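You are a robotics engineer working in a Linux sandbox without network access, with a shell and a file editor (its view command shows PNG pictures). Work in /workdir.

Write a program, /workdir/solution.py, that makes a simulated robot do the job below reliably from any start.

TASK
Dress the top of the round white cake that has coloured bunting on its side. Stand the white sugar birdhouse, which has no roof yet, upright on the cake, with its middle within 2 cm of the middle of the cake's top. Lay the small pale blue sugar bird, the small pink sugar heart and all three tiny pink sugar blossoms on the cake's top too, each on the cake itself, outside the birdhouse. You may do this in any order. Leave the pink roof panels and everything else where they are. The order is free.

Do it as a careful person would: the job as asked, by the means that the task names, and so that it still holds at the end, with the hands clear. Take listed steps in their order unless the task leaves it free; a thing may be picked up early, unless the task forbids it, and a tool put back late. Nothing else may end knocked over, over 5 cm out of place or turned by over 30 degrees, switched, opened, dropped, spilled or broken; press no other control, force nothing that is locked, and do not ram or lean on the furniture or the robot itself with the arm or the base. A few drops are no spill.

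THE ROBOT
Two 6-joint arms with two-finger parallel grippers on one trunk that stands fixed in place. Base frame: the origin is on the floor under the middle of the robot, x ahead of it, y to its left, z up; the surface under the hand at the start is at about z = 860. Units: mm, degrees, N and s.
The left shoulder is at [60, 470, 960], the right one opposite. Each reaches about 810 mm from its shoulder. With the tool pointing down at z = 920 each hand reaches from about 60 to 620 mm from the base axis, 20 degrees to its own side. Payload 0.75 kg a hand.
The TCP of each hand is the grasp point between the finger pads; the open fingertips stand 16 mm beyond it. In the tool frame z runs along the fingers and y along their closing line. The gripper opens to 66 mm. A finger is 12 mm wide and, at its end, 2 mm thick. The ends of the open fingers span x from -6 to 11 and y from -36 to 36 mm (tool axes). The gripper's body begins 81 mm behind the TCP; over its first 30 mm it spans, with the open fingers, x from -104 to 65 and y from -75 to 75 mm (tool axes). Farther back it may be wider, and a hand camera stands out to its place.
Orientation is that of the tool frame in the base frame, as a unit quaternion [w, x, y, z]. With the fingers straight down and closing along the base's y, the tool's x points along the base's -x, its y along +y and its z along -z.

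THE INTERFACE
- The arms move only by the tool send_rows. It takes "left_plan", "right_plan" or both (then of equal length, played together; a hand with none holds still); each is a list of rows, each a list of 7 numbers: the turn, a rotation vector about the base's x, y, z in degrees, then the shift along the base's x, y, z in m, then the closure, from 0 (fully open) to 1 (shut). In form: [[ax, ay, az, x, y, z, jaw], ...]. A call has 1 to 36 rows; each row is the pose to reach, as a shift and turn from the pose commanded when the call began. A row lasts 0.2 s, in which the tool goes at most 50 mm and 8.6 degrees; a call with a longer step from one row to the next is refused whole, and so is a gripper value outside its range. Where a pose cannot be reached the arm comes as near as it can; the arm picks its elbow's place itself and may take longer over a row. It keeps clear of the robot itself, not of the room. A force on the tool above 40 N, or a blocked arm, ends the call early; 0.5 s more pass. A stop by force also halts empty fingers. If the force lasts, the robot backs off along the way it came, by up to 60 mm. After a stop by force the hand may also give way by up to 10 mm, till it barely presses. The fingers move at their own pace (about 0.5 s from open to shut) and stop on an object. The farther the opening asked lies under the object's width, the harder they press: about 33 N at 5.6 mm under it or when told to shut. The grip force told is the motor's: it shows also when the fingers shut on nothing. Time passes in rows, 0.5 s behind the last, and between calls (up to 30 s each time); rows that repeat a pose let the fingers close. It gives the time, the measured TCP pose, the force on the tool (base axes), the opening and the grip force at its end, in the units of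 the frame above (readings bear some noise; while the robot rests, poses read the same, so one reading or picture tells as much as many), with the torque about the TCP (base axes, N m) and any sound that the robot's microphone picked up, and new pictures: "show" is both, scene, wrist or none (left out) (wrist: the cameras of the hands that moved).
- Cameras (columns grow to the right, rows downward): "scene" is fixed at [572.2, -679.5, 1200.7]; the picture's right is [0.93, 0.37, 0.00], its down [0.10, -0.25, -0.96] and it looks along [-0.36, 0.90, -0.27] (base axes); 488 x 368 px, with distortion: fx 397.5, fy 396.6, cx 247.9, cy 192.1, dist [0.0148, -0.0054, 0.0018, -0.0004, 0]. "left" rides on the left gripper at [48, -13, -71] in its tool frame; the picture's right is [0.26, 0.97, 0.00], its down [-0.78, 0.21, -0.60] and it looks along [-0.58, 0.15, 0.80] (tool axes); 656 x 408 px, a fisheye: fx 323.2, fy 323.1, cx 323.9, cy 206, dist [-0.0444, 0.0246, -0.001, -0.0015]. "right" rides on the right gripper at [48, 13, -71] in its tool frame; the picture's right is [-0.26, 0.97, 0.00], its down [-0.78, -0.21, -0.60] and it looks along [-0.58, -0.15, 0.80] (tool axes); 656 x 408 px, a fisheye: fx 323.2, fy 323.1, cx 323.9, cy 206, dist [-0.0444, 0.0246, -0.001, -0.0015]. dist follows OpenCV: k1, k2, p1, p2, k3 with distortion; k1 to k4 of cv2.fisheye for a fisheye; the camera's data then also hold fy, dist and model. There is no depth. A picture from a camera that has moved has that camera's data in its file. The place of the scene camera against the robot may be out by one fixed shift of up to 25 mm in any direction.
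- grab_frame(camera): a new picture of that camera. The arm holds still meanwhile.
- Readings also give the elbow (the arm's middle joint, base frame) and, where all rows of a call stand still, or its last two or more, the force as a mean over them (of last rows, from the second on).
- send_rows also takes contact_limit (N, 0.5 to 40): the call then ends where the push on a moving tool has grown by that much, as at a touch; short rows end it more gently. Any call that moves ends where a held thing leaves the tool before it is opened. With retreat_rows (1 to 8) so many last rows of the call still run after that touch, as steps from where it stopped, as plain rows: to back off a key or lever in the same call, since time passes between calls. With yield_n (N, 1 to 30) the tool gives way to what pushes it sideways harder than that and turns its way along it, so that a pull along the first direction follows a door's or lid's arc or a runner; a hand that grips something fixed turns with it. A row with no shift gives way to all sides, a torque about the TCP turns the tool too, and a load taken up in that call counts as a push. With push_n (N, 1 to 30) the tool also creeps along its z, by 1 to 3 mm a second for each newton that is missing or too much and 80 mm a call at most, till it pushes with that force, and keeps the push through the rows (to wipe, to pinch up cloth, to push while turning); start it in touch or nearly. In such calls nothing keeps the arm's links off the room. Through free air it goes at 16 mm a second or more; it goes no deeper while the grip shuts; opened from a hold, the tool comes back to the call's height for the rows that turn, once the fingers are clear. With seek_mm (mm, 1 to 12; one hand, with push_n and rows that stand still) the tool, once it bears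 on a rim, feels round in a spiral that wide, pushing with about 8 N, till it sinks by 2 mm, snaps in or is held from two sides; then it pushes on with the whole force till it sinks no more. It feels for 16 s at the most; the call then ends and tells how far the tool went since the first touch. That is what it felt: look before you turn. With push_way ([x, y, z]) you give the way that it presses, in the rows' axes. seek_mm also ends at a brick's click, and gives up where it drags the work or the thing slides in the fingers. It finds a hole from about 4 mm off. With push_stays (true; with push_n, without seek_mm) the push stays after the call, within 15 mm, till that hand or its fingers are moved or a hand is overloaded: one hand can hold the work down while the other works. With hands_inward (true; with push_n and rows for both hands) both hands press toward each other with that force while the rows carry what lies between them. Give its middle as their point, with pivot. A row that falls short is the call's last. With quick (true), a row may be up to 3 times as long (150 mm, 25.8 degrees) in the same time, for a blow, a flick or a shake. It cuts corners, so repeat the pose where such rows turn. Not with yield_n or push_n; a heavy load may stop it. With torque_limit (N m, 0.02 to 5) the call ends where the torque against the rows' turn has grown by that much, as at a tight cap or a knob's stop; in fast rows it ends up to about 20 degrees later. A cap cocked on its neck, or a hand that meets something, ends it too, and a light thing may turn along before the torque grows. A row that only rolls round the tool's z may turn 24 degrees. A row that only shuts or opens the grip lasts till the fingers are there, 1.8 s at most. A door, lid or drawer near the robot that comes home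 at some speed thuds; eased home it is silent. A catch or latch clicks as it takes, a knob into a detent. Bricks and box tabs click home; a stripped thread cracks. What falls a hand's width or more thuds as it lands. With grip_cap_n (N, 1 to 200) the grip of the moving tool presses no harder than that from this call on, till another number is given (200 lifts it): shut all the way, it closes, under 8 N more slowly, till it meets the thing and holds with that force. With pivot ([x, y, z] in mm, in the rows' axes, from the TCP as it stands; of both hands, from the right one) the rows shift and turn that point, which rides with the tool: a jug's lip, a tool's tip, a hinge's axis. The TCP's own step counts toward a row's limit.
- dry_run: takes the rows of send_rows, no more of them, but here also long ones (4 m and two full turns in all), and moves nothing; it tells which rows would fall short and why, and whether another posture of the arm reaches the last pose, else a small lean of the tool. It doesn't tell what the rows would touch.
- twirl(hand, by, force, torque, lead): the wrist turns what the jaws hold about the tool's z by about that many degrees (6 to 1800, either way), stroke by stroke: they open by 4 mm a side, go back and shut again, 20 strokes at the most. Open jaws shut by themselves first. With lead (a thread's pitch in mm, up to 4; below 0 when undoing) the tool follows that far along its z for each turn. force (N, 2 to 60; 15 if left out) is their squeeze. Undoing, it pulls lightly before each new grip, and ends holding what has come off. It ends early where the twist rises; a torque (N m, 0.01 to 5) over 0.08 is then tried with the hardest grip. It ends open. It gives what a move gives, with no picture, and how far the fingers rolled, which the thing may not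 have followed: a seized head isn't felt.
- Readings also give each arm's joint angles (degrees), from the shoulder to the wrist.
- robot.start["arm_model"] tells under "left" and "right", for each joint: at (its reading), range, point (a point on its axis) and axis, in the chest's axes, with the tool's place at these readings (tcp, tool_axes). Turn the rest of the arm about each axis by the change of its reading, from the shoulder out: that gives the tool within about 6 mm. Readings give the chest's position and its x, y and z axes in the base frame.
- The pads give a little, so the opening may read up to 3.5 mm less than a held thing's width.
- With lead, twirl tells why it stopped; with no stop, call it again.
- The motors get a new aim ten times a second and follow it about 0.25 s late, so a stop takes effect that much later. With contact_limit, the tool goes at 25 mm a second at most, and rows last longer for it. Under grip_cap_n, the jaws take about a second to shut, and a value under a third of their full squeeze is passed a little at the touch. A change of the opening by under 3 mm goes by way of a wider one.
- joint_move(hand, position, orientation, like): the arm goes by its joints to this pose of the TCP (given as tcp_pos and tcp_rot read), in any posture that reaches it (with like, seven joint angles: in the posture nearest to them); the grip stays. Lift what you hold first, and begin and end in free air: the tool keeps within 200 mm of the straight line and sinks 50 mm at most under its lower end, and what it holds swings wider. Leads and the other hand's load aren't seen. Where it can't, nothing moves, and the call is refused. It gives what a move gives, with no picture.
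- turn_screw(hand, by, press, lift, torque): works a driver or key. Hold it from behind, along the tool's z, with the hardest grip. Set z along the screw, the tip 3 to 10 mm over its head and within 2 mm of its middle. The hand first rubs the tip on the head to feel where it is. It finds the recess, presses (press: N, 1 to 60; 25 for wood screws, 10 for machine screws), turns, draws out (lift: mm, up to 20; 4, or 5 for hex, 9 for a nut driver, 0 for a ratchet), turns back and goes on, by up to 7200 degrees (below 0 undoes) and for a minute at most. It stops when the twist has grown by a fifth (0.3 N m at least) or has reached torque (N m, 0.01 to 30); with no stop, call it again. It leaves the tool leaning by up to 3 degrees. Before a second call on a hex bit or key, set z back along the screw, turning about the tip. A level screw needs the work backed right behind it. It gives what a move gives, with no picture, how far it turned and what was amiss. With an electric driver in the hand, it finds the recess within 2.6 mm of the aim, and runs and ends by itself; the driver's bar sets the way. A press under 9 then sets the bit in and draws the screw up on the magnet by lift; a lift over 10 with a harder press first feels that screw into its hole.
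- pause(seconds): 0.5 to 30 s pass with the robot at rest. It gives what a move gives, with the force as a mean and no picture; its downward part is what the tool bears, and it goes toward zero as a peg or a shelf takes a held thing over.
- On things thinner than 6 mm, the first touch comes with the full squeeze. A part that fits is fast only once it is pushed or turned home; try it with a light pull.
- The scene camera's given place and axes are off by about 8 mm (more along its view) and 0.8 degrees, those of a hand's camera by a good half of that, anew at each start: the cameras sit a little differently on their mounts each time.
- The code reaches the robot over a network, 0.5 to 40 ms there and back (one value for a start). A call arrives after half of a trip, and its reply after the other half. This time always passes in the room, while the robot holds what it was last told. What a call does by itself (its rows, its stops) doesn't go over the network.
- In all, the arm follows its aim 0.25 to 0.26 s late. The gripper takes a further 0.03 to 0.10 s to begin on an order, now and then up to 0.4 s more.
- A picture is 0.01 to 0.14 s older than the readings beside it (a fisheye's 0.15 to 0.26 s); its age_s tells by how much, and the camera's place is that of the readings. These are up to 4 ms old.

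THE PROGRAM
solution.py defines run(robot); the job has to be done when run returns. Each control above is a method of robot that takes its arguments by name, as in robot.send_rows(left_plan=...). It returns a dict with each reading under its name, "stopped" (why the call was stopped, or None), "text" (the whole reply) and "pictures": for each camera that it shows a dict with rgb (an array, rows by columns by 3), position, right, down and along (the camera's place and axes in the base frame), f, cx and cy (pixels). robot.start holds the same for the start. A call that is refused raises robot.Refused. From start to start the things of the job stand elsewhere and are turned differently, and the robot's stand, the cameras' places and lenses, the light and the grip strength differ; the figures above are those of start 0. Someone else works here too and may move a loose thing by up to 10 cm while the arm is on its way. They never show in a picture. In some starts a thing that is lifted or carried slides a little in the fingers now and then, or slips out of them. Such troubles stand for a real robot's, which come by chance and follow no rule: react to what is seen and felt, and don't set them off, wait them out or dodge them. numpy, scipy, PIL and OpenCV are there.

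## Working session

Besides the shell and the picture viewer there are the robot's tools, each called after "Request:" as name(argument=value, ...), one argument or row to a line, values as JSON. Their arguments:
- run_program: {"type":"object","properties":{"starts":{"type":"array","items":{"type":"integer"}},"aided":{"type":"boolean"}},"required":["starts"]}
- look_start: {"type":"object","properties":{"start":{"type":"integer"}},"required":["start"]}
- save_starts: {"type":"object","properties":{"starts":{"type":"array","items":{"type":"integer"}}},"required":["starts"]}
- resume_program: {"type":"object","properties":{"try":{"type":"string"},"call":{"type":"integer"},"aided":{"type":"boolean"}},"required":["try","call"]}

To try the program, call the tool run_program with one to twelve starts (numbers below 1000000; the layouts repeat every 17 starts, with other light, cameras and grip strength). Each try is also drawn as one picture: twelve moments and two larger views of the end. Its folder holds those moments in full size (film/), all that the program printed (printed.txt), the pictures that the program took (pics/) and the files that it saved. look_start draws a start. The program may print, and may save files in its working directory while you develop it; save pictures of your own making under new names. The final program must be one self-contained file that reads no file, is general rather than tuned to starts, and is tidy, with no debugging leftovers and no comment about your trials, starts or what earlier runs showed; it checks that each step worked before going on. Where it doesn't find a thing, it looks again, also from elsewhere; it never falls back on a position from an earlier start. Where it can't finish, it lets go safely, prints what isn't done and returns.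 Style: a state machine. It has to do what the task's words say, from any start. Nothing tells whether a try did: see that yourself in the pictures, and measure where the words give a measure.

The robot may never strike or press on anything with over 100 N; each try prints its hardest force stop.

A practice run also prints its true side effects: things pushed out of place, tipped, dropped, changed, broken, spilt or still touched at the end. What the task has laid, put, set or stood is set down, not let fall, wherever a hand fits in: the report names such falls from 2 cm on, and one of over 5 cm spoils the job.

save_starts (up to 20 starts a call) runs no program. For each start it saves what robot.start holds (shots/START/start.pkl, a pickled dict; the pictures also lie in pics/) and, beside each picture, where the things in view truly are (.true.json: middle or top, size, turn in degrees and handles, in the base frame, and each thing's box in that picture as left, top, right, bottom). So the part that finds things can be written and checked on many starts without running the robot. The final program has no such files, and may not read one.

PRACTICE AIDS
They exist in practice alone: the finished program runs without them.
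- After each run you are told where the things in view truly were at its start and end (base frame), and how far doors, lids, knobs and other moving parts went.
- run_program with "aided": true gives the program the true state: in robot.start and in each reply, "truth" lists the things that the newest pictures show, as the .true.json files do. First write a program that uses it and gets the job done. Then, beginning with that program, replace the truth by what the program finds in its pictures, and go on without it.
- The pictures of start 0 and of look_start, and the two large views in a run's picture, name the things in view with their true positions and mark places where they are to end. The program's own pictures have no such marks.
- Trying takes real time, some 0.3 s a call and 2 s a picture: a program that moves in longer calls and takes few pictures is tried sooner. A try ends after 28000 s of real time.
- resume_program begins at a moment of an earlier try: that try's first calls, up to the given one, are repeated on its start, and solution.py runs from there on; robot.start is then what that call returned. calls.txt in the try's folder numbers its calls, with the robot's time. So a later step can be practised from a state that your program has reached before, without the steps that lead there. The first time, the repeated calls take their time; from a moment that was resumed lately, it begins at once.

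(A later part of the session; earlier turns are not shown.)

```bash
cd /workdir && cat src/a_geometry.py src/b_camera.py
```

```text
"""Dress the cake: lay five sugar decorations on it and stand the birdhouse in their middle.

The arms' readings are off by some degrees, so the program first calibrates itself: each hand
camera against its own fingers, and the joints against the grain of the table. Every thing is
found in the hand cameras' pictures, looked at again before it is taken, set down by touch and
looked for on the cake afterwards. Lengths are in mm, angles in degrees, all in the base frame.
"""
import functools
import itertools
from collections import Counter
from dataclasses import dataclass

import cv2
import numpy as np
from scipy.ndimage import map_coordinates
from scipy.optimize import least_squares
from scipy.spatial.transform import Rotation

SIDE = {"left": 1, "right": -1}
UP = np.array([0.0, 0.0, 1.0])
TABLE = 860.0
MAT_THICKNESS = 3.0


# ------------------------------------------------------------------ geometry and kinematics

UPPER_ARM = np.array([60.0, 0.0, 300.0])
FOREARM = 300.0
HAND = 199.8
TIP_Z, TIP_NEAR, TIP_FAR = 16.0, 8.6, -1.2      # the fingertips' edge, in tool axes
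FULL_OPENING = 66.0


def turn(vector):
    return Rotation.from_rotvec(vector, degrees=True).as_matrix()


def turn_vector(matrix):
    return Rotation.from_matrix(matrix).as_rotvec(degrees=True)


def about_y(angle):
    c, s = np.cos(np.radians(angle)), np.sin(np.radians(angle))
    return np.array([[c, 0, s], [0, 1, 0], [-s, 0, c]])


def about_z(angle):
    c, s = np.cos(np.radians(angle)), np.sin(np.radians(angle))
    return np.array([[c, -s, 0], [s, c, 0], [0, 0, 1]])


def heading(angle):
    return about_z(angle)[:2, 0]


def bearing(vector):
    return np.degrees(np.arctan2(vector[1], vector[0]))


def wrap(angle, period=360.0):
    return (angle + period / 2) % period - period / 2


def norm(vectors):
    return np.linalg.norm(vectors, axis=-1)


def tool_axes(yaw, lean):
    """Fingers down, then leant to point towards the bearing yaw; they close across it."""
    return about_z(yaw) @ about_y(180 - lean)


def shoulder(hand):
    return np.array([60.0, 470.0 * SIDE[hand], 960.0])


def forward(hand, q):
    """The TCP and the tool's axes at six joint angles."""
    axes = about_z(q[0]) @ about_y(q[1])
    point = shoulder(hand) + axes @ UPPER_ARM
    axes = axes @ about_y(q[2])
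    point = point + axes[:, 2] * FOREARM
    axes = axes @ about_z(q[3]) @ about_y(q[4]) @ about_z(q[5])
    return point + axes[:, 2] * HAND, axes


def inverse(hand, tcp, axes):
    """The joint angles for a pose; the arm comes out stretched where that is too far."""
    wrist = tcp - axes[:, 2] * HAND - shoulder(hand)
    upper, span = norm(UPPER_ARM), norm(wrist)
    crook = np.degrees(np.arctan2(UPPER_ARM[0], UPPER_ARM[2]))
    bend, rise = np.degrees(np.arccos(np.clip(
        [(span ** 2 - upper ** 2 - FOREARM ** 2) / (2 * upper * FOREARM),
         (span ** 2 + upper ** 2 - FOREARM ** 2) / (2 * upper * span)], -1, 1)))
    swing = bearing(wrist)
    lift = np.degrees(np.arctan2(norm(wrist[:2]), wrist[2])) - rise - crook
    m = (about_z(swing) @ about_y(lift + bend + crook)).T @ axes
    wrist_angles = np.degrees([np.arctan2(m[1, 2], m[0, 2]), np.arccos(np.clip(m[2, 2], -1, 1)),
                               np.arctan2(m[2, 1], -m[2, 0])])
    return np.array([swing, lift, bend + crook, *wrist_angles])


def comfortable(q):
    """Whether joint angles keep well away from the stretched arm and from every limit."""
    return 40 < q[2] < 160 and abs(q[3]) < 70 and 20 < q[4] < 118 and abs(q[5]) < 155


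def read_joints(hand, reply):
    w, x, y, z = reply[hand + "_tcp_rot"]
    return inverse(hand, np.array(reply[hand + "_tcp_pos"]),
                   Rotation.from_quat([x, y, z, w]).as_matrix())


def pinch_point(lean):
    """The middle of what the pads catch of a flat thing, level with their low corner (tool axes)."""
    return np.array([10.5, 0.0, TIP_Z]) + 5.5 * np.exp(-lean / 20) * tool_axes(0, lean)[0]


def stance_pose(stance):
    """The TCP and the tool's axes at a stance: the pinch point's x, y, z, the yaw and the lean."""
    axes = tool_axes(stance[3], stance[4])
    return stance[:3] - axes @ pinch_point(stance[4]), axes


def stance_joints(hand, stance):
    return inverse(hand, *stance_pose(np.asarray(stance, float)))


# ------------------------------------------------------------------ pictures and calibration

GRID_ORIGIN = np.array([150.0, -640.0])         # the part of the table that is mapped
GRID_SIZE = np.array([700.0, 1280.0])


def table_grid(step, z=TABLE, origin=GRID_ORIGIN, size=GRID_SIZE):
    x, y = np.meshgrid(*(np.arange(o, o + s, step) for o, s in zip(origin, size)), indexing="ij")
    return np.stack([x, y, np.full_like(x, z)], -1).astype(np.float32)


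def blur(image, sigma):
    return cv2.GaussianBlur(image, (0, 0), sigma)


def disc(radius):
    return cv2.getStructuringElement(cv2.MORPH_ELLIPSE, (2 * radius + 1, 2 * radius + 1))


def finger_sections(opening, side):
    """Corners of a finger's cross-sections from its tip to the rail, in tool axes."""
    middle = (TIP_NEAR + TIP_FAR) / 2
    # height over the tip; then y and half the width, of the inner and of the outer face
    shape = ((0, 0, 5, 2.2, 5), (44, 4.3, 21, 21.3, 14), (54, 5.3, 25, 29, 22),
             (66, 6.5, 25, 31, 22), (72, 7, 18, 33, 18), (97, 7, 20, 33, 20))
    return np.array([[[middle + x * half, side * (opening / 2 + y), TIP_Z - row[0]]
                      for y, half in (row[1:3], row[3:]) for x in (-1, 1)] for row in shape])


def finger_edges(opening):
    """Points on the fingers' outline as the hand camera sees it, and the outline's direction."""
    points, directions = [], []
    for side in (-1, 1):
        def at(x, y, height):
            return np.array([x, side * (opening / 2 + y), TIP_Z - height])
        for a, b, shares in ((at(TIP_NEAR, 2.16, 0), at(14.2, 14.3, 28), np.linspace(0.12, 1, 14)),
                             (at(TIP_FAR, 0, 0), at(TIP_NEAR, 0, 0), np.linspace(0.2, 0.8, 6)),
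                             (at(-14.2, 3.5, 36), at(TIP_FAR, 0, 0), np.linspace(0, 0.9, 14))):
            points.append(a + np.outer(shares, b - a))
            directions.append(np.tile(side * (b - a) / norm(b - a), (len(shares), 1)))
    return np.vstack(points), np.vstack(directions)


def stretch(angle, lens):
    """The fisheye's distortion at an angle from its axis."""
    t = angle * angle
    return 1 + t * (lens[0] + t * (lens[1] + t * (lens[2] + t * lens[3])))


@functools.cache
def pixel_rays(shape, focal, centre, lens):
    """The direction of every pixel, in the camera's axes."""
    flat = (np.moveaxis(np.indices(shape)[::-1], 0, -1) - centre) / focal
    radius = angle = norm(flat)[..., None] + 1e-9
    for _ in range(6):
        angle = radius / stretch(angle, lens)
    return np.concatenate([np.sin(angle) * flat / radius, np.cos(angle)], -1).astype(np.float32)


class View:
    """A hand camera's picture. The calibration keeps its pose (place, axes) up to date."""

    def __init__(self, hand, reply):
        picture = reply["pictures"][hand]
        self.hand, self.rgb, self.clock = hand, picture["rgb"], reply["clock"]
        self.focal = np.array([picture["f"], picture["fy"]], np.float32)
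        self.centre = np.array([picture["cx"], picture["cy"]], np.float32)
        self.lens = tuple(map(float, picture["dist"]))
        self.rays = pixel_rays(self.rgb.shape[:2], tuple(self.focal), tuple(self.centre), self.lens)
        self.opening = reply[hand + "_width"]
        self.joints = read_joints(hand, reply)
        self.place = np.array(picture["position"], float)
        self.axes = Rotation.from_matrix(
            np.array([picture[name] for name in ("right", "down", "along")]).T).as_matrix()
        tcp, axes = forward(hand, self.joints)
        self.given_mount = axes.T @ (self.place - tcp), axes.T @ self.axes
        self.slack = np.zeros(6)        # the turn and shift that the arm's model leaves over
        self.free = None                # the pixels that the fingers don't hide
        smooth = blur(self.rgb.astype(np.float32), 0.7)
        brightest = smooth.max(-1)
        self.pale = smooth.min(-1) / (brightest + 8) * np.clip(brightest / 50 - 0.6, 0, 1)

    def pixels_of_local(self, points):
        radius = np.hypot(points[..., 0], points[..., 1]) + 1e-9
        angle = np.minimum(np.arctan2(radius, points[..., 2]), 1.6)
        scale = angle * stretch(angle, self.lens) / radius
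        return points[..., :2] * scale[..., None] * self.focal + self.centre

    def local(self, points):
        return (points - self.place.astype(points.dtype)) @ self.axes.astype(points.dtype)

    def pixels(self, points):
        return self.pixels_of_local(self.local(np.asarray(points)))

    def sample(self, image, points):
        """An image's values at a two-dimensional array of points; 0 outside the picture."""
        where = self.pixels(points).astype(np.float32)
        return cv2.remap(image, where[..., 0], where[..., 1], cv2.INTER_LINEAR)

    def footprint(self, points):
        """About how many mm of a level surface one pixel covers at points."""
        away = points - self.place.astype(points.dtype)
        return (away * away).sum(-1) / np.abs(away[..., 2]) / self.focal[0]

    def mask_fingers(self, mount):
        lit = cv2.dilate(self.rgb.max(-1), disc(2)) > 12
        hidden = (~lit).astype(np.uint8)
        for side in (-1, 1):
            sections = (finger_sections(self.opening, side) - mount[0]) @ mount[1]
            for pair in zip(sections, sections[1:]):
                hull = cv2.convexHull(self.pixels_of_local(np.vstack(pair)).astype(np.int32))
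                cv2.fillConvexPoly(hidden, hull, 1)
        self.free = 1 - cv2.dilate(hidden, disc(3)).astype(np.float32)

    def surfaces(self):
        """Masks of the bare wood and of the green cutting mat."""
        r, g, b = cv2.split(blur(self.rgb.astype(np.float32), 1))
        wood = ((r > 70) & (r > g) & (g > 1.08 * b) & (r > 1.2 * b)).astype(np.uint8)
        mat = ((g > 1.15 * r) & (g > 45)).astype(np.uint8)
        return (cv2.morphologyEx(wood, cv2.MORPH_OPEN, disc(3)),
                cv2.morphologyEx(mat, cv2.MORPH_CLOSE, disc(2)))


def fit_mount(views):
    """The camera's place and axes on the tool, from the fingers' outline in its pictures."""
    place = np.mean([view.given_mount[0] for view in views], 0)
    axes = Rotation.from_matrix([view.given_mount[1] for view in views]).mean().as_matrix()
    view = views[0]
    bright = np.median([v.rgb.max(-1) for v in views], 0)
    points, directions = finger_edges(np.mean([v.opening for v in views]))

    def project(change, tool_points):
        return view.pixels_of_local((tool_points - place - change[3:]) @ turn(change[:3]) @ axes)

    change = np.zeros(6)
    for reach in (45, 25, 12, 6, 3, 3):
        pixels = project(change, points)
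        along = project(change, points + 0.1 * directions) - pixels
        outward = along[:, ::-1] * [1, -1] / norm(along)[:, None]
        steps = np.arange(-reach - 3, reach + 3.1, 0.25)
        probes = pixels[:, None] + steps[:, None] * outward[:, None]
        values = map_coordinates(bright, [probes[..., 1], probes[..., 0]], order=1, mode="nearest")
        windows = np.lib.stride_tricks.sliding_window_view(values, 25, axis=1)
        dark, light = windows[..., 0], windows[..., -1]
        contrast = (light - dark) / (light + dark + 20) * (dark < 110)
        best = contrast.argmax(1)
        edge = windows[np.arange(len(best)), best]
        lit_share = np.clip((edge - edge[:, :1]) / (edge[:, -1:] - edge[:, :1] + 1e-6), 0, 1)
        found = pixels + (steps[best] + 6.125 - 0.25 * lit_share.sum(1))[:, None] * outward
        weight = (contrast.max(1) > 0.2) / max(0.5, reach / 10)
        change = least_squares(
            lambda c: np.r_[((project(c, points) - found) * outward).sum(1) * weight,
                            c[:3] / 0.4, c[3:] / 8], change, loss="soft_l1").x
    return place + change[3:], turn(change[:3]) @ axes


class Grain:
    """The fine pattern of wood and mat that a view shows, laid flat on the table's plane."""

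    def __init__(self, view, step):
        self.view, self.step, self.place, self.axes = view, step, view.place, view.axes
        grid = table_grid(step)
        wood, mat = view.surfaces()
        usable = cv2.erode((wood | mat) * view.free, disc(2))
        shade = np.log(view.rgb.sum(-1, dtype=np.float32) + 20)
        both = view.sample(cv2.merge([shade, usable, mat.astype(np.float32)]), grid)
        self.seen = ((both[..., 1] > 0.99) & (view.footprint(grid) < 2.6)).astype(np.float32)
        self.on_mat = both[..., 2] > 0.5
        fine, wide = (blur(both[..., 0] * self.seen, mm / step) / (blur(self.seen, mm / step) + 1e-6)
                      for mm in (1.0, 5.0))
        self.pattern = (fine - wide) * self.seen

    def rays(self, cells):
        points = np.c_[GRID_ORIGIN + cells * self.step, np.full(len(cells), TABLE)]
        return (points - self.place) @ self.axes

    def match(self, other, reach):
        """Patches that both show, as a Tie, or None."""
        half, reach = int(24 / self.step), int(reach / self.step)
        shared = cv2.blur(self.seen * other.seen, (2 * half + 1, 2 * half + 1))
        edge, found = half + reach, []
        for i, j in itertools.product(*(range(edge, n - edge, half + 2) for n in shared.shape)):
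            if shared[i, j] < 0.85:
                continue
            score = cv2.matchTemplate(
                other.pattern[i - edge:i + edge + 1, j - edge:j + edge + 1],
                self.pattern[i - half:i + half + 1, j - half:j + half + 1], cv2.TM_CCOEFF_NORMED)
            _, best, _, (col, row) = cv2.minMaxLoc(score)
            if best < 0.6 or min(row, col) < 1 or max(row, col) >= 2 * reach:
                continue
            s = score[row - 1:row + 2, col - 1:col + 2].astype(float)
            cross = (s[2, 0] + s[0, 2] - s[2, 2] - s[0, 0]) / 4
            curve = np.array([[2 * best - s[0, 1] - s[2, 1], cross],
                              [cross, 2 * best - s[1, 0] - s[1, 2]]])
            sharpness, ways = np.linalg.eigh(curve)
            if sharpness[0] < 1e-4:
                continue
            rest = np.linalg.solve(curve, [(s[2, 1] - s[0, 1]) / 2, (s[1, 2] - s[1, 0]) / 2])
            if abs(rest).max() < 1.5:
                weight = ways * np.sqrt(np.minimum(sharpness / (1.02 - best), 1)) @ ways.T
                found.append(((i, j), rest + (i + row - reach, j + col - reach), weight,
                              TABLE + MAT_THICKNESS * self.on_mat[i, j]))
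        if len(found) < 4:
            return None
        here, there, weights, heights = map(np.array, zip(*found))
        return Tie((self.view, other.view), (self.rays(here), other.rays(there)), weights, heights)


@dataclass
class Tie:
    """Rays of two views that meet the table in the same points."""
    views: tuple
    rays: tuple
    weights: np.ndarray
    heights: np.ndarray


class Calibration:
    """Each arm's joint offsets and camera mount, adjusted so that all pictures agree."""

    OFFSET_SPREAD = np.array([1.5, 1.0, 1.0, 3.0, 3.0, 3.0])
    TCP_SPREAD = 4.0
    SLACK_SPREAD = np.array([0.1, 0.1, 0.1, 0.5, 0.5, 0.7])

    def __init__(self, views):
        self.views, self.ties = list(views), []
        self.offsets = {hand: np.zeros(6) for hand in SIDE}
        self.mounts = {hand: fit_mount([v for v in views if v.hand == hand]) for hand in SIDE}
        for view in views:
            view.mask_fingers(self.mounts[view.hand])
            self.locate(view)
        for step, reach, tolerance in ((2.0, 36, 3.0), (2.0, 36, 1.5), (1.25, 6, 0.5)):
            grains = [Grain(view, step) for view in views]
            self.ties = list(filter(None, (one.match(other, reach)
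                                           for one, other in itertools.combinations(grains, 2))))
            self.adjust(tolerance)

    def view(self, hand, reply):
        view = View(hand, reply)
        view.mask_fingers(self.mounts[hand])
        self.locate(view)
        return view

    def agreement(self, hand):
        """How many patches of a hand's pictures meet their counterparts within a millimetre."""
        total = 0
        for tie in self.ties:
            if all(view.hand == hand for view in tie.views):
                (a, _), (b, _) = (self.landing(view, rays, tie.heights)
                                  for view, rays in zip(tie.views, tie.rays))
                total += (norm(a - b) < 1).sum()
        return total

    def camera(self, hand, joints):
        tcp, axes = forward(hand, joints)
        return tcp + axes @ self.mounts[hand][0], axes @ self.mounts[hand][1]

    def locate(self, view):
        place, axes = self.camera(view.hand, view.joints + self.offsets[view.hand])
        view.place, view.axes = place + view.slack[3:], turn(view.slack[:3]) @ axes

    def joint_effects(self, view):
        """The camera's turn and shift for a degree of each joint."""
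        joints = view.joints + self.offsets[view.hand]
        place, axes = self.camera(view.hand, joints)
        moved = [self.camera(view.hand, joints + 0.01 * unit) for unit in np.eye(6)]
        return np.array([np.r_[turn_vector(a @ axes.T), p - place] for p, a in moved]).T / 0.01

    @staticmethod
    def landing(view, rays, heights):
        """Where rays meet the table, and how that changes with the camera's turn and shift."""
        rays = rays @ view.axes.T
        rays = rays * ((heights - view.place[2]) / rays[:, 2])[:, None]
        slide = np.zeros((len(rays), 2, 3))
        slide[:, :, :2] = np.eye(2)
        slide[:, :, 2] = -rays[:, :2] / rays[:, 2:]
        swing = np.radians(np.cross(rays[:, None], slide))
        return (view.place + rays)[:, :2], np.concatenate([swing, slide], -1)

    def adjust(self, tolerance):
        """Robust Gauss-Newton on the joint offsets and on each view's slack."""
        arm_at = {hand: 6 * i + np.arange(6) for i, hand in enumerate(SIDE)}
        view_at = {view: 12 + 6 * i + np.arange(6) for i, view in enumerate(self.views)}
        prior = np.diag(np.r_[np.tile(self.OFFSET_SPREAD, 2),
                              np.tile(self.SLACK_SPREAD, len(self.views))] ** -2.0)
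        for hand in SIDE:
            joints = np.mean([view.joints for view in self.views if view.hand == hand], 0)
            shifts = np.array([forward(hand, joints + unit)[0] - forward(hand, joints)[0]
                               for unit in np.eye(6)]) / self.TCP_SPREAD
            prior[np.ix_(arm_at[hand], arm_at[hand])] += shifts @ shifts.T
        for _ in range(12):
            state = np.concatenate([self.offsets[h] for h in SIDE] + [v.slack for v in self.views])
            effects = {view: np.c_[self.joint_effects(view), np.eye(6)] for view in self.views}
            normal, slope = prior.copy(), prior @ state
            for tie in self.ties:
                (a, da), (b, db) = (self.landing(view, rays, tie.heights)
                                    for view, rays in zip(tie.views, tie.rays))
                miss = (tie.weights @ (a - b)[..., None])[..., 0]
                trust = 1.5 / tolerance / np.sqrt(1 + (2 * norm(miss) / tolerance) ** 2)
                rows = np.concatenate([da @ effects[tie.views[0]], -db @ effects[tie.views[1]]], -1)
                rows = (tie.weights @ rows * trust[:, None, None]).reshape(-1, 24)
                at = np.concatenate([np.r_[arm_at[v.hand], view_at[v]] for v in tie.views])
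                np.add.at(normal, np.ix_(at, at), rows.T @ rows)
                np.add.at(slope, at, rows.T @ (miss * trust[:, None]).ravel())
            state = state - np.linalg.solve(normal, slope)
            self.offsets = {hand: state[arm_at[hand]] for hand in SIDE}
            for view in self.views:
                view.slack = state[view_at[view]]
                self.locate(view)
```

```bash
cd /workdir && cat src/c_things.py
```

```text
# ------------------------------------------------------------------ finding the things

WORK_ORIGIN = np.array([195.0, -480.0])         # where on the table the things are looked for
WORK_SIZE = np.array([465.0, 960.0])
CAKE_RADIUS, CAKE_HEIGHT = 76.0, 100.0
CAKE_TOP = TABLE + CAKE_HEIGHT
CAKE_SHAPE = np.array([[*(radius * heading(angle)), z] for angle in range(0, 360, 8)
                       for radius, z in ((77, 2), (76, 93), (73.5, 98), (68, CAKE_HEIGHT))])
HOUSE_SIZE = np.array([67.0, 45.0, 91.0])       # from eave to eave, from gable to gable, height
HOUSE_FOOT = np.array([48.0, 45.0])
HOUSE_SHAPE = np.array([[x, y, z] for y in (-22.5, 22.5)
                        for x, z in ((-24, 0), (24, 0), (33.5, 60), (0, 91), (-33.5, 60))])
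SHAPES = {"cake": CAKE_SHAPE, "birdhouse": HOUSE_SHAPE}
PIECE_HEIGHT = 3.0


@dataclass
class Kind:
    count: int
    tint: tuple         # log(red / green) and log(blue / green), against white
    tolerance: float
    size: tuple         # its least and greatest width as it lies flat
    span: float         # the least that the fingers read on it


KINDS = {"bird": Kind(1, (-0.09, 0.08), 0.07, (18.7, 30.2), 15.0),
         "heart": Kind(1, (0.48, 0.32), 0.18, (12.5, 16.0), 11.0),
         "blossom": Kind(3, (0.24, 0.12), 0.12, (9.9, 10.8), 7.5)}


class Solid:
    """A white convex thing of known shape, placed by the middle of its foot."""

    def __init__(self, name, place, yaw=0.0):
        self.name, self.place, self.yaw = name, np.array(place, float), yaw
        self.sighted, self.support = 0, 0.0     # outline points in sight; the share borne out
        self.seen = 0.0                         # when a picture last showed it

    def corners(self):
        return SHAPES[self.name] @ about_z(self.yaw).T + self.place

    def outline(self, view):
        """Points along the outline that a view has of it, and the outward direction at each."""
        rays = self.corners() - view.place
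        ahead = rays.mean(0) / norm(rays.mean(0))
        across = np.linalg.svd(ahead[None])[2][1:]
        flat = rays @ across.T / np.maximum(rays @ ahead, 1)[:, None]
        loop = rays[cv2.convexHull(flat.astype(np.float32), returnPoints=False)[:, 0]]
        ends = np.roll(loop, -1, 0)
        normals = np.cross(loop, ends)
        normals *= (-np.sign(normals @ ahead) / norm(normals))[:, None]
        marks = np.r_[0, np.cumsum(norm(ends - loop))]
        way = np.interp(np.arange(1, marks[-1], 3), marks, np.arange(len(marks)))
        edge, share = way.astype(int), way[:, None] % 1
        return view.place + loop[edge] + share * (ends - loop)[edge], normals[edge]

    def cover(self, view, margin):
        """A mask of the pixels that it takes up in a view, with a margin in mm."""
        points, outward = self.outline(view)
        outward, first = np.unique(outward, axis=0, return_index=True)
        limits = margin / norm(points[first] - view.place)
        inside = np.ones(view.free.shape, bool)
        for normal, limit in zip((outward @ view.axes).astype(np.float32), limits):
            inside &= view.rays @ normal < limit
        return inside.astype(np.float32)

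    def edges(self, view, usable, reach):
        """For each outline point in sight: how far outside it white ends, and how clearly."""
        points, outward = self.outline(view)
        steps = np.linspace(-reach - 2, reach + 2, int(4 * reach) + 9)
        probes = points[:, None] + steps[:, None] * outward[:, None]
        seen = (view.sample(usable, probes).min(1) > 0.99) & (norm(points - view.place) < 520)
        if self.name == "birdhouse":        # without a roof it has no ridge
            seen &= points[:, 2] < self.place[2] + HOUSE_SIZE[2] - 1
        pale = view.sample(view.pale, probes)
        drops = sum(pale[:, i:i - 8 or None] * np.sign(4 - i) for i in range(9)) / 4
        return points[seen], outward[seen], steps[4:-4][drops.argmax(1)][seen], drops.max(1)[seen]

    def fitted(self, views, others):
        """A copy, shifted and turned onto its outline in the views."""
        fit = Solid(self.name, self.place, self.yaw)
        usable = [unhidden(view, others) for view in views]
        for reach in (14, 8, 4, 3):
            points, outward, misses, drops = map(np.concatenate, zip(
                *(fit.edges(view, mask, reach) for view, mask in zip(views, usable))))
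            rows = np.c_[outward[:, :2], np.radians(np.cross(points - fit.place, outward)[:, 2])]
            change = np.zeros(3)
            for _ in range(4):
                left = misses - rows @ change
                weighted = rows.T * np.clip(drops / 0.15, 0, 1) ** 2 / (1 + (3 * left / reach) ** 2)
                change = np.linalg.solve(weighted @ rows + 0.5 * np.eye(3), weighted @ misses)
            fit.place, fit.yaw = fit.place + np.r_[change[:2], 0], fit.yaw + change[2]
        good = (drops > 0.07) & (abs(misses - rows @ change) < 1.8)
        fit.sighted, fit.support = len(good), good.sum() / (len(good) + 12)
        fit.seen = views[-1].clock
        return fit

    def missing_from(self, view, others, white):
        """Whether a view shows the coloured table where this should be."""
        inside = self.cover(view, -4) * unhidden(view, others) > 0.5
        coloured = abs(tints(view.rgb[inside]) - white).sum(-1) > 0.33
        return inside.sum() > 400 and np.mean(np.maximum(*view.surfaces())[inside] * coloured) > 0.6


def tints(rgb):
    """log(red / green) and log(blue / green) of pixels."""
    return np.log((rgb[..., ::2] + 10.0) / (rgb[..., 1:2] + 10.0))


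def unhidden(view, solids):
    """The pixels of a view that show neither the fingers nor any of the solids."""
    return np.min([view.free] + [1 - solid.cover(view, 2) for solid in solids if solid], 0)


def find_solids(name, views, others, yaws):
    """Fits of a solid to the white spots on the table that are about its size, the best first."""
    step, (width, _, height) = 4.0, np.ptp(SHAPES[name], axis=0)
    white, seen = 0, 0
    for view in views:
        usable = unhidden(view, others)
        both = cv2.merge([np.clip((view.pale - 0.6) / 0.15, 0, 1) * usable, usable])
        for z in TABLE + height * np.array([0.15, 0.45, 0.75]):
            layer = view.sample(both, table_grid(step, z, WORK_ORIGIN, WORK_SIZE))
            white, seen = white + layer[..., 0], seen + layer[..., 1]
    filled = (white / (seen + 0.5)) ** 2
    response = blur(filled, width / 6 / step) - blur(filled, width / 1.5 / step)
    fits = []
    for _ in range(4):
        row, col = map(int, np.unravel_index(response.argmax(), response.shape))
        cv2.circle(response, (col, row), int(width / 2 / step), -1, -1)
        place = np.r_[WORK_ORIGIN + step * np.array([row, col]), TABLE]
        fits += [Solid(name, place, yaw).fitted(views, others) for yaw in yaws]
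    return sorted(fits, key=lambda fit: -fit.support)


def has_bunting(cake, views):
    angles, heights = np.meshgrid(np.radians(np.arange(0, 360, 2)), np.arange(50, 85, 2))
    radial = np.stack([np.cos(angles), np.sin(angles), 0 * angles], -1)
    band = cake.place + 0.98 * CAKE_RADIUS * radial + heights[..., None] * UP
    shares = [0.0]
    for view in views:
        rays = view.place - band
        facing = ((rays * radial).sum(-1) > 0.4 * norm(rays)) & (view.sample(view.free, band) > 0.99)
        if facing.sum() > 200:
            shares.append(np.mean(view.sample(view.pale, band)[facing] < 0.6))
    return 0.05 < max(shares) < 0.7


@dataclass(eq=False)
class Piece:
    """A small decoration, placed by the middle of its underside."""
    name: str
    place: np.ndarray
    outline: np.ndarray     # seen from above, around its place
    flat: bool              # whether it has the size of one that lies flat
    coarseness: float       # mm to a pixel in the picture that gave its place
    seen: float             # when a picture last showed it
    fell: bool = False      # whether it may have fallen to where it lies

    def hull(self):
        return self.place[:2] + self.outline


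class Surface:
    """The table or the cake's top as one view shows it, laid flat: what stands out on it."""

    STEP = 0.7

    def __init__(self, view, usable, cake, level):
        self.view, self.cake, self.level = view, cake, level
        region = (WORK_ORIGIN, WORK_SIZE) if level == TABLE else (cake.place[:2] - 80, (160, 160))
        self.grid = grid = table_grid(self.STEP, level + PIECE_HEIGHT, *region)
        self.seen = seen = (view.sample(usable, grid) > 0.99) & (view.footprint(grid) < 2.4)
        seen[[0, -1]] = seen[:, [0, -1]] = False
        self.rgb = view.sample(blur(view.rgb.astype(np.float32), 0.6), grid)
        red, green, blue = cv2.split(self.rgb + 10)
        red, blue = red / green, blue / green
        if level == TABLE:      # wood lacks blue and the mat lacks red; the decorations have both
            self.ground = view.sample(np.maximum(*view.surfaces()), grid) > 0
            signal = blue * np.clip((red - 0.3) / 0.45, 0, 1) * np.clip(green / 60, 0, 1)
            usual = np.median(np.r_[signal[seen & self.ground & (red > 1.1)], 0.7])
            signal = np.where(seen, np.clip(signal, usual - 0.05, 2), usual)
            self.strength = (signal - cv2.medianBlur(np.uint8(signal * 127), 71) / 127) / 0.1
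        else:
            red, blue = (ratio - np.median(np.r_[ratio[seen], 1]) for ratio in (red, blue))
            self.strength = np.hypot(red, blue) * seen / 0.045
            self.ground = self.strength < 1

    def bare_at(self, place):
        """Whether the view shows clearly that nothing lies at a place."""
        row, col = np.int32((place - self.grid[0, 0])[:2] / self.STEP)
        box = np.s_[max(row - 7, 0):row + 8, max(col - 7, 0):col + 8]
        return (self.view.footprint(place) < 1.4 and self.seen[box].sum() == 15 * 15
                and np.mean(self.strength[box] > 0.8) < 0.1)

    def blobs(self):
        """The points and the tint of each spot that the view shows whole, with ground around it."""
        count, labels, boxes, _ = cv2.connectedComponentsWithStats(np.uint8(self.strength > 1))
        wall = CAKE_RADIUS + 5 if self.level == TABLE else 0
        for label in range(1, count):
            col, row, width, height, cells = boxes[label]
            if not 20 < cells * self.STEP ** 2 < 1400:
                continue
            box = np.s_[max(row - 9, 0):row + height + 9, max(col - 9, 0):col + width + 9]
            blob, strength, seen = labels[box] == label, self.strength[box], self.seen[box]
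            peak = np.percentile(strength[blob], 80)
            blob &= strength > 0.5 * peak
            near, far = (cv2.dilate(np.uint8(blob), disc(radius)) > 0 for radius in (2, 9))
            in_the_open = norm(self.grid[box][..., :2] - self.cake.place[:2]) > wall
            around = far & seen & (labels[box] != label)
            if seen[near & in_the_open].all() and self.ground[box][around].sum() > 0.6 * around.sum():
                core = self.rgb[box][blob & (strength > 0.85 * peak)]
                yield self.grid[box][blob][:, :2].copy(), np.median(tints(core), 0)

    def pieces(self, white):
        """The decorations: known by size and rough tint if they lie flat, else by their very tint."""
        ways = np.array([heading(angle) for angle in range(0, 180, 10)])
        for points, tint in self.blobs():
            place = np.r_[points.mean(0), self.level]
            outline = cv2.convexHull(points)[:, 0] - place[:2]
            widths, coarseness = np.ptp(outline @ ways.T, axis=0), self.view.footprint(place)
            size, fits = np.array([widths.min(), widths.max()]), []
            for name, kind in KINDS.items():
                flat = (abs(size - kind.size) < 0.1 * size + max(0.4, 2 * coarseness - 1.6)).all()
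                off_tint = norm(tint - white - kind.tint) / kind.tolerance
                if flat and off_tint < 1.4 or off_tint < 1 and 0.5 < size[1] / kind.size[1] < 2.1:
                    fits.append((not flat, off_tint, name))
            DBG2(self, place, size, coarseness, tint - white, fits)
            if fits:
                yield Piece(min(fits)[2], place, outline, not min(fits)[0], coarseness, self.view.clock)


def on_cake(thing):
    return thing is not None and thing.place[2] == CAKE_TOP


class Scene:
    """Where the cake, the birdhouse and the decorations are, as the newest pictures tell."""

    def __init__(self, cake, views):
        self.cake, self.pieces = cake, []
        self.load = None            # the thing in the hand
        self.fallen = set()         # the names of things that left the hand high over the cake's top
        self.clock = views[-1].clock
        self.white = {hand: self.white_of([v for v in views if v.hand == hand]) for hand in SIDE}
        self.house = self.find_house(views, 0.5)
        for view in views:
            self.notice_house(view)
            self.notice_pieces(view)

    def white_of(self, views):
        """The tint that a camera gives to the cake's white top."""
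        top = table_grid(4, CAKE_TOP, self.cake.place[:2] - 45, (90, 90))
        rgb = np.vstack([v.sample(v.rgb, top)[v.sample(v.free, top) > 0.99] for v in views])
        return np.median(tints(rgb), 0) if len(rgb) else np.zeros(2)

    def find_house(self, views, support):
        fits = find_solids("birdhouse", views, [self.cake], (0, 45, 90, 135))
        return next((fit for fit in fits if fit.support > support and fit.sighted > 75), None)

    def find_house_on_cake(self, view):
        top = self.cake.place + CAKE_HEIGHT * UP
        places = [top] + [top + np.r_[30 * heading(angle), 0] for angle in range(0, 360, 45)]
        fit = max((Solid("birdhouse", place, yaw).fitted([view], [self.cake])
                   for place in places for yaw in (0, 45, 90, 135)), key=lambda fit: fit.support)
        return fit if fit.support > 0.72 and norm(fit.place - top) < 60 else None

    def offset(self, thing):
        return thing.place[:2] - self.cake.place[:2]

    def forget(self, thing):
        self.pieces = [piece for piece in self.pieces if piece is not thing]

    def lift(self, thing):
        self.forget(thing)
        self.fallen.discard(thing.name)
        self.load = thing

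    def release(self, place, outline):
        """Note where the load was set down; it counts once a picture has shown it there."""
        self.load.place, self.load.seen = place, -1.0
        if isinstance(self.load, Piece):
            self.pieces.append(Piece(self.load.name, place, outline, True, np.inf, -1.0))
        self.load = None

    def lose(self, height):
        """Note that the load has left the fingers at some height."""
        if self.load is self.house:
            self.house = None
        if self.load and height > CAKE_TOP + 20:
            self.fallen.add(self.load.name)
        self.load = None

    def notice(self, view):
        self.clock = view.clock
        self.notice_cake(view)
        if self.load is None or self.load is not self.house:
            self.notice_house(view)
        self.notice_pieces(view)

    def notice_cake(self, view):
        fit = self.cake.fitted([view], [self.house])
        if fit.support < 0.45 and self.cake.missing_from(view, [self.house], self.white[view.hand]):
            fit = find_solids("cake", [view], [self.house], (0,))[0]
        if fit.support > 0.5 and fit.sighted > 70:
            for thing in filter(on_cake, self.pieces + [self.house]):
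                thing.place = thing.place + (fit.place - self.cake.place)
            self.cake = fit

    def notice_house(self, view):
        if self.house:
            fit = self.house.fitted([view], [self.cake])
            DBG('   house fit', fit.place - self.cake.place, round(fit.yaw), fit.sighted, round(fit.support, 2))
            if fit.support > 0.66 and (fit.sighted > 42 or on_cake(fit)):
                self.house = fit
            elif self.house.missing_from(view, [self.cake], self.white[view.hand]):
                self.house = None
        self.house = self.house or self.find_house([view], 0.72) or self.find_house_on_cake(view)

    def notice_pieces(self, view):
        rim = self.cake.place + [[*(71 * heading(angle)), CAKE_HEIGHT] for angle in range(0, 360, 6)]
        top = cv2.fillPoly(np.zeros_like(view.free), [np.int32(np.round(view.pixels(rim)))], 1)
        in_front = [self.house] if self.house and self.house.place[2] > TABLE + 50 else []
        for level, usable in ((TABLE, unhidden(view, [self.cake, self.house])),
                              (CAKE_TOP, top * unhidden(view, in_front))):
            surface = Surface(view, usable, self.cake, level)
            known = [piece for piece in self.pieces if piece.place[2] == level]
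            for new in surface.pieces(self.white[view.hand]):
                old = min(known, key=lambda piece: norm(piece.place - new.place), default=None)
                if old and norm(old.place - new.place) < (12 if old.name == new.name else 5):
                    known.remove(old)
                    self.update(old, new, view)
                else:
                    new.fell = new.name in self.fallen
                    self.pieces.append(new)
            for piece in known:
                if surface.bare_at(piece.place):
                    self.forget(piece)
        for name, kind in KINDS.items():
            alike = [piece for piece in self.pieces if piece.name == name]
            alike.sort(key=lambda piece: (on_cake(piece) or piece.flat, piece.seen))
            for piece in alike[:-kind.count]:
                self.forget(piece)

    def update(self, old, new, view):
        """Take over a better sighting. Seen aslant, a decoration on its edge may look flat."""
        old.seen = new.seen
        if new.coarseness < max(1.2 if new.flat else 0.9, old.coarseness):
            away = view.place - new.place
            steep = norm(away[:2]) < 0.5 * away[2]
            new.flat = new.flat and (old.flat or steep or old.coarseness > 0.9)
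            new.fell = old.fell
            self.pieces[self.pieces.index(old)] = new
```

```bash
cd /workdir && cat src/d_planner.py src/e_arm.py
```

```text
# ------------------------------------------------------------------ planning

LEANS = (0, 8, 15, 21, 26, 31, 38)
# Height, opening and cost of the grips on the birdhouse: below its hole, or else above it.
HOUSE_GRIPS = ((22.0, 64.0, 0), (22.0, 57.0, 3), (56.0, 62.0, 10), (72.0, 56.0, 15))
FINGER_ROOM = 7.0           # between each open finger and a decoration
RING = (45.0, 49.0)         # the decorations' distances from the middle of the cake
HEADROOM = 17.0             # under the fingertips while they travel
HOUSE_HANG = 82.0           # how far the birdhouse may slide below them and still be held
NUDGE = 28.0                # how far a decoration is pushed when it can't be taken as it lies


def box_points(low, high):
    points = np.array(list(itertools.product(
        *(np.linspace(a, b, int((b - a) / 11) + 2) for a, b in zip(low, high)))))
    return points[((points == low) | (points == high)).any(1)]


GRIPPER_BODY = np.vstack([box_points((-32, -75, -111), (32, 75, -81)),          # rail
                          box_points((-104, -22, -150), (-55, 22, -100)),       # bracket
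                          box_points((42, -25, -90), (67, 25, -66))])           # hand camera


def gripper_points(opening):
    """Points all over the gripper, in tool axes."""
    shares, points = np.linspace(0, 1, 4, endpoint=False)[:, None, None], [GRIPPER_BODY]
    for side in (-1, 1):
        sections = finger_sections(opening, side)[:, [0, 1, 3, 2]]
        rings = np.concatenate([sections + s * (np.roll(sections, 1, 1) - sections) for s in shares], 1)
        points += [np.vstack(a + shares * (b - a)) for a, b in zip(rings, rings[1:])]
    return np.vstack(points)


def distance_to_house(points, place, yaw, size=HOUSE_SIZE[:2]):
    """From points to a birdhouse seen from above, or to its foot alone; below 0 inside."""
    beyond = abs((points[..., :2] - place[:2]) @ about_z(yaw)[:2, :2]) - size / 2
    return norm(np.maximum(beyond, 0)) + np.minimum(beyond.max(-1), 0)


def strain(hand, stance):
    """How awkward a stance is for the arm; infinite where it can't take it with ease."""
    q = stance_joints(hand, stance)
    return (max(0, 58 - q[2]) / 10) ** 2 + (q[5] / 130) ** 2 if comfortable(q) else np.inf


def stance_at(hand, point, yaw, lean):
    """A stance, its yaw counted so that turning to it never winds up the wrist."""
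    swing = bearing(point - shoulder(hand))
    return np.r_[point, swing + wrap(yaw - swing), lean]


def raised(hand, stance, z):
    """A stance at another height, drawn towards the shoulder as far as the arm's reach demands."""
    stance = np.r_[stance[:2], z, stance[3:]]
    while stance_joints(hand, stance)[2] < 40:
        stance[:2] -= 3 * heading(bearing(stance[:2] - shoulder(hand)[:2]))
    return stance


def cheapest(options, further_cost):
    """Of pairs of a cost and an option, the pair that costs least once a further cost is added."""
    least, best = np.inf, None
    for cost, option in sorted(options, key=lambda pair: pair[0]):
        if cost >= least:
            break
        cost += further_cost(option)
        if cost < least:
            least, best = cost, option
    return least, best


@dataclass
class Grasp:
    hand: str
    stance: np.ndarray
    opening: float
    width: float
    outline: np.ndarray     # of the thing seen from above, around the pinch point at yaw 0
    height: float           # of the pinch point over the thing's underside

    @property
    def depth(self):
        """How far the thing reaches up between the fingers."""
        return HOUSE_SIZE[2] - self.height if self.height else 0.0

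    @property
    def hang(self):
        """How far below the pinch point the thing may come."""
        return HOUSE_HANG if self.height else 0.0


@dataclass
class Nudge:
    hand: str
    stance: np.ndarray
    stroke: np.ndarray      # added to the stance
    opening = depth = 0.0


class Planner:
    """Finds stances for taking and laying things that the arms reach without touching anything."""

    def __init__(self, scene):
        self.scene = scene

    def clearance(self, stance, points, ignore):
        """The least gap from the gripper's points to the things; high parts need a wider one."""
        scene, house, spare = self.scene, self.scene.house, 0.05 * (TIP_Z - points[:, 2])
        tcp, axes = stance_pose(stance)
        points = tcp + points @ axes.T
        gaps = [np.full(len(points), 60.0)]

        def gap(level_gap, top):
            return np.hypot(np.maximum(level_gap, 0), np.maximum(points[:, 2] - top, 0)) - spare

        cake_top = CAKE_TOP if house else CAKE_TOP + HOUSE_SIZE[2]      # it may stand there unseen
        if stance[2] < cake_top - 5:
            gaps.append(gap(norm(points[:, :2] - scene.cake.place[:2]) - CAKE_RADIUS, cake_top))
        if house and house is not ignore:
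            gaps.append(gap(distance_to_house(points, house.place, house.yaw),
                            house.place[2] + HOUSE_SIZE[2]))
        for piece in scene.pieces:
            if piece is not ignore and norm(piece.place - stance[:3]) < 70:
                gaps.append(gap(norm(points[:, :2] - piece.place[:2]) - norm(piece.outline).max(),
                                piece.place[2] + 5))
        return np.min(gaps)

    def awkwardness(self, hand, stance, points, ignore):
        cost = strain(hand, stance)
        gap = self.clearance(stance, points, ignore) if np.isfinite(cost) else 0
        return cost + (max(0, 14 - gap) / 4) ** 2 if gap > 2 else np.inf

    def grasp(self, thing, hands=SIDE):
        """The best way to take a thing so that it can also be laid on the cake, or None."""
        best = {}
        for yaw, point, misfit, opening, width, outline in self.grips(thing):
            points = gripper_points(opening)
            for hand, lean in itertools.product(hands, LEANS):
                stance = stance_at(hand, point, yaw, lean)
                cost = misfit + (lean / 20) ** 2 + self.awkwardness(hand, stance, points, thing)
                if cost < best.get((hand, lean), [np.inf])[0]:
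                    best[hand, lean] = cost, Grasp(hand, stance, opening, width, outline,
                                                   point[2] - thing.place[2])
        return cheapest(best.values(), lambda grasp: max(0, self.placing(thing, grasp)[0] - 1.5))[1]

    @staticmethod
    def grips(thing):
        """Ways to close on a thing: across the gables, or about across a decoration's least width."""
        if isinstance(thing, Solid):
            for yaw, (height, opening, cost) in itertools.product((0, 180), HOUSE_GRIPS):
                yield (thing.yaw + yaw, thing.place + height * UP, cost, opening, HOUSE_SIZE[1],
                       HOUSE_SHAPE[:, :2])
        elif thing.flat:
            outlines = {yaw: thing.outline @ about_z(yaw)[:2, :2] for yaw in range(0, 360, 10)}
            least = min(np.ptp(outline[:, 1]) for outline in outlines.values())
            for yaw, outline in outlines.items():
                width = np.ptp(outline[:, 1])
                middle = outline[:, 1].min() + width / 2
                if width < least + 3:
                    yield (yaw, thing.place + np.r_[middle * heading(yaw + 90), 0],
                           max(0, width - least - 1), width + 2 * FINGER_ROOM, width,
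                           outline - [0, middle])

    def room_around(self, piece, spot):
        """How far a spot, on the level of a decoration, is from edges and from the other things."""
        scene, level = self.scene, piece.place[2]
        out = norm(spot - scene.cake.place[:2])
        gaps = [CAKE_RADIUS - 10 - out] if on_cake(piece) else [
            out - CAKE_RADIUS, *(spot - WORK_ORIGIN - 10), *(WORK_ORIGIN + WORK_SIZE - 60 - spot)]
        if scene.house.place[2] == level:
            gaps.append(distance_to_house(spot, scene.house.place, scene.house.yaw))
        return min(gaps + [2 * (norm(spot - other.hull()).min() - 8) for other in scene.pieces
                           if other is not piece and other.place[2] == level])

    def nudge(self, piece, hands=SIDE):
        """A stroke of the shut fingers that tips a decoration flat and into the open, or None."""
        options, push = [], NUDGE / 3 if on_cake(piece) else NUDGE
        for way in range(0, 360, 10):
            along = piece.outline @ heading(way)
            room = self.room_around(piece, piece.place[:2] + push * heading(way))
            if room < 10:
                continue
            stroke = np.r_[(push + FINGER_ROOM) * heading(way), 0, 0, 0]
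            cost = max(0, 45 - room) / 2 + (0 if piece.flat else 2 * np.ptp(along))
            behind = piece.place[:2] + (along.min() - FINGER_ROOM - 2) * heading(way)
            for hand, lean, yaw, aside in itertools.product(hands, LEANS, (way - 90, way + 90), (0, 3, 6)):
                point = np.r_[behind - aside * heading(yaw), piece.place[2]]
                options.append((cost + 2 * aside + (lean / 20) ** 2,
                                Nudge(hand, stance_at(hand, point, yaw, lean), stroke)))
        points = gripper_points(0)
        return cheapest(options, lambda nudge: max(
            self.awkwardness(nudge.hand, nudge.stance + share * nudge.stroke, points, piece)
            for share in (0, 0.3, 0.6, 1)))[1]

    def house_pose(self):
        """Where the birdhouse stands on the cake, or is meant to."""
        house, middle = self.scene.house, self.scene.cake.place + CAKE_HEIGHT * UP
        if on_cake(house) and house is not self.scene.load:
            return house.place, house.yaw
        hand = "left" if house and house.place[1] > middle[1] else "right"
        return middle, bearing(middle - shoulder(hand))

    def in_place(self, thing):
        """Whether a thing was set down on the cake and is where it should be."""
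        offset = self.scene.offset(thing)
        if isinstance(thing, Solid):
            return on_cake(thing) and thing.name not in self.scene.fallen and norm(offset) < 13
        return (on_cake(thing) and thing.flat and not thing.fell
                and norm(offset + thing.outline).max() < 71
                and distance_to_house(thing.hull(), *self.house_pose(), HOUSE_FOOT).min() > 1)

    def placing(self, thing, grasp):
        """The cost of letting go of a thing on the cake and the stance for it, or None."""
        hand, lean = grasp.hand, grasp.stance[4]
        middle, house_pose = self.scene.cake.place + CAKE_HEIGHT * UP, self.house_pose()
        others = [piece.hull() for piece in filter(on_cake, self.scene.pieces) if piece is not thing]
        options = []
        if isinstance(thing, Solid):
            for yaw in range(0, 360, 5):
                room = min([distance_to_house(hull, middle, yaw, HOUSE_FOOT).min() for hull in others],
                           default=30)
                if room > 3:
                    options.append(((max(0, 14 - room) / 3) ** 2,
                                    stance_at(hand, middle + grasp.height * UP, yaw, lean)))
        else:
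            for radius, angle, yaw in itertools.product(RING, range(0, 360, 12), range(0, 360, 20)):
                point = middle + np.r_[radius * heading(angle), 0]
                hull = point[:2] + grasp.outline @ about_z(yaw)[:2, :2].T
                room = min([distance_to_house(hull, *house_pose).min(),
                            CAKE_RADIUS - norm(hull - middle[:2]).max()]
                           + [norm(hull[:, None] - other).min() - 4 for other in others])
                if room > 5:
                    options.append(((max(0, 15 - room) / 3) ** 2, stance_at(hand, point, yaw, lean)))
        points = gripper_points(grasp.opening - 4)
        hover = np.r_[(HEADROOM + grasp.hang - grasp.height) * UP, 0, 0]
        return cheapest(options, lambda stance: (
            strain(hand, stance + hover) + abs(stance[3] - grasp.stance[3]) / 300
            + self.awkwardness(hand, stance, points, thing)))

    def route(self, hand, start, goal, opening, hang):
        """Stances that lead up, over everything and down; a load may hang below the fingertips."""
        points = gripper_points(opening)
        for level in (CAKE_TOP + HEADROOM + hang, CAKE_TOP + HOUSE_SIZE[2] + HEADROOM):
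            a, b = (raised(hand, stance, max(stance[2], level)) for stance in (start, goal))
            if all(self.clearance(a + share * (b - a), points, self.scene.load) > 6
                   for share in np.linspace(0, 1, 40)):
                break
        return [a, b] if goal[2] >= level else [a, b, goal]
# ------------------------------------------------------------------ moving an arm

class Interrupted(Exception):
    """A step didn't go as planned; the job lets go, looks again and plans anew."""


def pressing(force):
    """The options of send_rows that keep the hand bearing down with a force."""
    return {"push_n": force, "push_way": [0, 0, -1]}


class Arm:
    """Moves one hand's pinch point through stances, making up for its soft joints."""

    FRICTION = np.array([0.2, 0.95, 0.38, 0.12, 0.18, 0.18])    # how far each joint trails
    SAG = np.array([0.0, 1.15, 0.3, 0.0, 0.1, 0.0])

    def __init__(self, robot, hand):
        self.robot, self.hand, self.reply = robot, hand, robot.start
        self.offsets = np.zeros(6)
        self.aimed_opening = FULL_OPENING
        self.stance = self.aim = None       # where the hand is wanted; the joints last commanded
        self.lead, self.trim = np.zeros(6), np.zeros(6)

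    @property
    def opening(self):
        return self.reply[self.hand + "_width"]

    def pinch(self):
        """Where the pinch point truly is, and the tool's axes."""
        tcp, axes = forward(self.hand, read_joints(self.hand, self.reply) + self.offsets)
        return tcp + axes @ pinch_point(self.stance[4]), axes

    def joints_at(self, stance):
        return stance_joints(self.hand, stance) - self.offsets

    def aim_for(self, joints):
        return joints + self.lead - self.SAG + self.trim

    def jump(self, stance):
        """Go through free air to a stance, which also tells anew what the robot aims at."""
        self.stance = np.array(stance, float)
        self.lead, self.trim = np.zeros(6), np.zeros(6)
        self.aim = self.joints_at(self.stance) - self.SAG
        tcp, axes = forward(self.hand, self.aim)
        x, y, z, w = Rotation.from_matrix(axes).as_quat().tolist()
        self.reply = self.robot.joint_move(hand=self.hand, position=tcp.tolist(),
                                           orientation=[w, x, y, z])

    def send(self, aims, show=False, **options):
        for first in range(0, len(aims), 36):
            part = aims[first:first + 36]
            tcp, axes = forward(self.hand, self.aim)
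            closure = float(np.clip(1 - self.aimed_opening / FULL_OPENING, 0, 1))
            rows = [[*turn_vector(a @ axes.T).tolist(), *((p - tcp) / 1000).tolist(), closure]
                    for p, a in (forward(self.hand, aim) for aim in part)]
            shown = "wrist" if show and first + 36 >= len(aims) else "none"
            self.reply = self.robot.send_rows(**{self.hand + "_plan": rows}, show=shown, **options)
            self.aim = part[-1]
            if self.reply["stopped"] or "out of reach" in self.reply["text"]:
                self.take_measured_stance()
                raise Interrupted(self.reply["stopped"] or "a pose was out of reach")

    def take_measured_stance(self):
        point, axes = self.pinch()
        yaw = self.stance[3] + wrap(bearing(axes[:, 1]) - 90 - self.stance[3])
        self.stance = np.r_[point, yaw, self.stance[4]]
        self.aim = read_joints(self.hand, self.reply)
        self.lead, self.trim = np.zeros(6), self.aim - self.joints_at(self.stance) + self.SAG

    def go(self, *stances, speed=24.0, show=False, **options):
        """Pass through stances, at speed mm a row at most, gently at the start and end of each leg."""
        aims, before = [], self.joints_at(self.stance)
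        for goal in stances:
            leg = np.array(goal, float) - self.stance
            rows = max(1, int(np.ceil(1.3 * max(norm(leg[:3]) / speed, norm(leg[3:]) / 5.5))))
            for share in np.linspace(0, 1, rows + 1)[1:]:
                share = 0.5 * share + 0.5 * share * share * (3 - 2 * share)
                joints = self.joints_at(self.stance + share * leg)
                self.lead = np.clip(self.lead + 3 * (joints - before), -self.FRICTION, self.FRICTION)
                aims.append(self.aim_for(joints))
                before = joints
            self.stance = self.stance + leg
        self.send(aims + aims[-1:] * (2 if show else 0), show, **options)

    def correct(self):
        """Learn from how far the joints have stayed off the wanted stance."""
        miss = self.joints_at(self.stance) - read_joints(self.hand, self.reply)
        self.trim = np.clip(self.trim + 0.6 * miss, -2.5, 2.5)

    def lower(self, goal, heights):
        """Sink towards a stance, correcting the aim at each of some heights over it."""
        for height in heights:
            self.go(goal + [0, 0, height, 0, 0], speed=8)
            self.correct()
            DBG("   lower", height, self.pinch()[0] - self.stance[:3], self.reply[self.hand + "_wrist_force"][2])

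    def touch(self, surface, force):
        """Creep down until the hand bears on something, at or over the height surface."""
        height, pauses = self.pinch()[0][2], 0
        for _ in range(12):
            rows = int(np.clip((height - surface) / force + 2, 2, 30)) if pauses == 0 else 4
            self.send([self.aim] * rows, **pressing(force))
            sunk, height = height - self.pinch()[0][2], self.pinch()[0][2]
            self.stance[2] -= sunk
            self.aim = self.aim_for(self.joints_at(self.stance))
            DBG("   touch", rows, round(height - surface, 1), self.pinch()[0] - self.stance[:3], self.reply[self.hand + "_wrist_force"][2], self.reply["clock"])
            pauses = pauses + 1 if sunk < 0.4 else 0
            if height < surface - 7:
                break
            if pauses > (0 if height < surface + 2 else 2):     # friction may hold it up for a while
                return
        raise Interrupted("no surface was felt")

    def grip(self, opening):
        self.aimed_opening = opening
        self.send([self.aim] * 3)

    def close(self, force, **options):
        """Shut the fingers with a gentle force, and wait until they have come to rest."""
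        self.aimed_opening = 0.0
        for rows in (6, 2, 2, 2, 2):
            before = self.opening
            self.send([self.aim] * rows, grip_cap_n=force, **options)
            DBG("   close", self.opening, self.reply[self.hand + "_grasp_force"], self.pinch()[0] - self.stance[:3], self.reply[self.hand + "_wrist_force"][2], self.reply["clock"])
            if before - self.opening < 0.4:
                break
```

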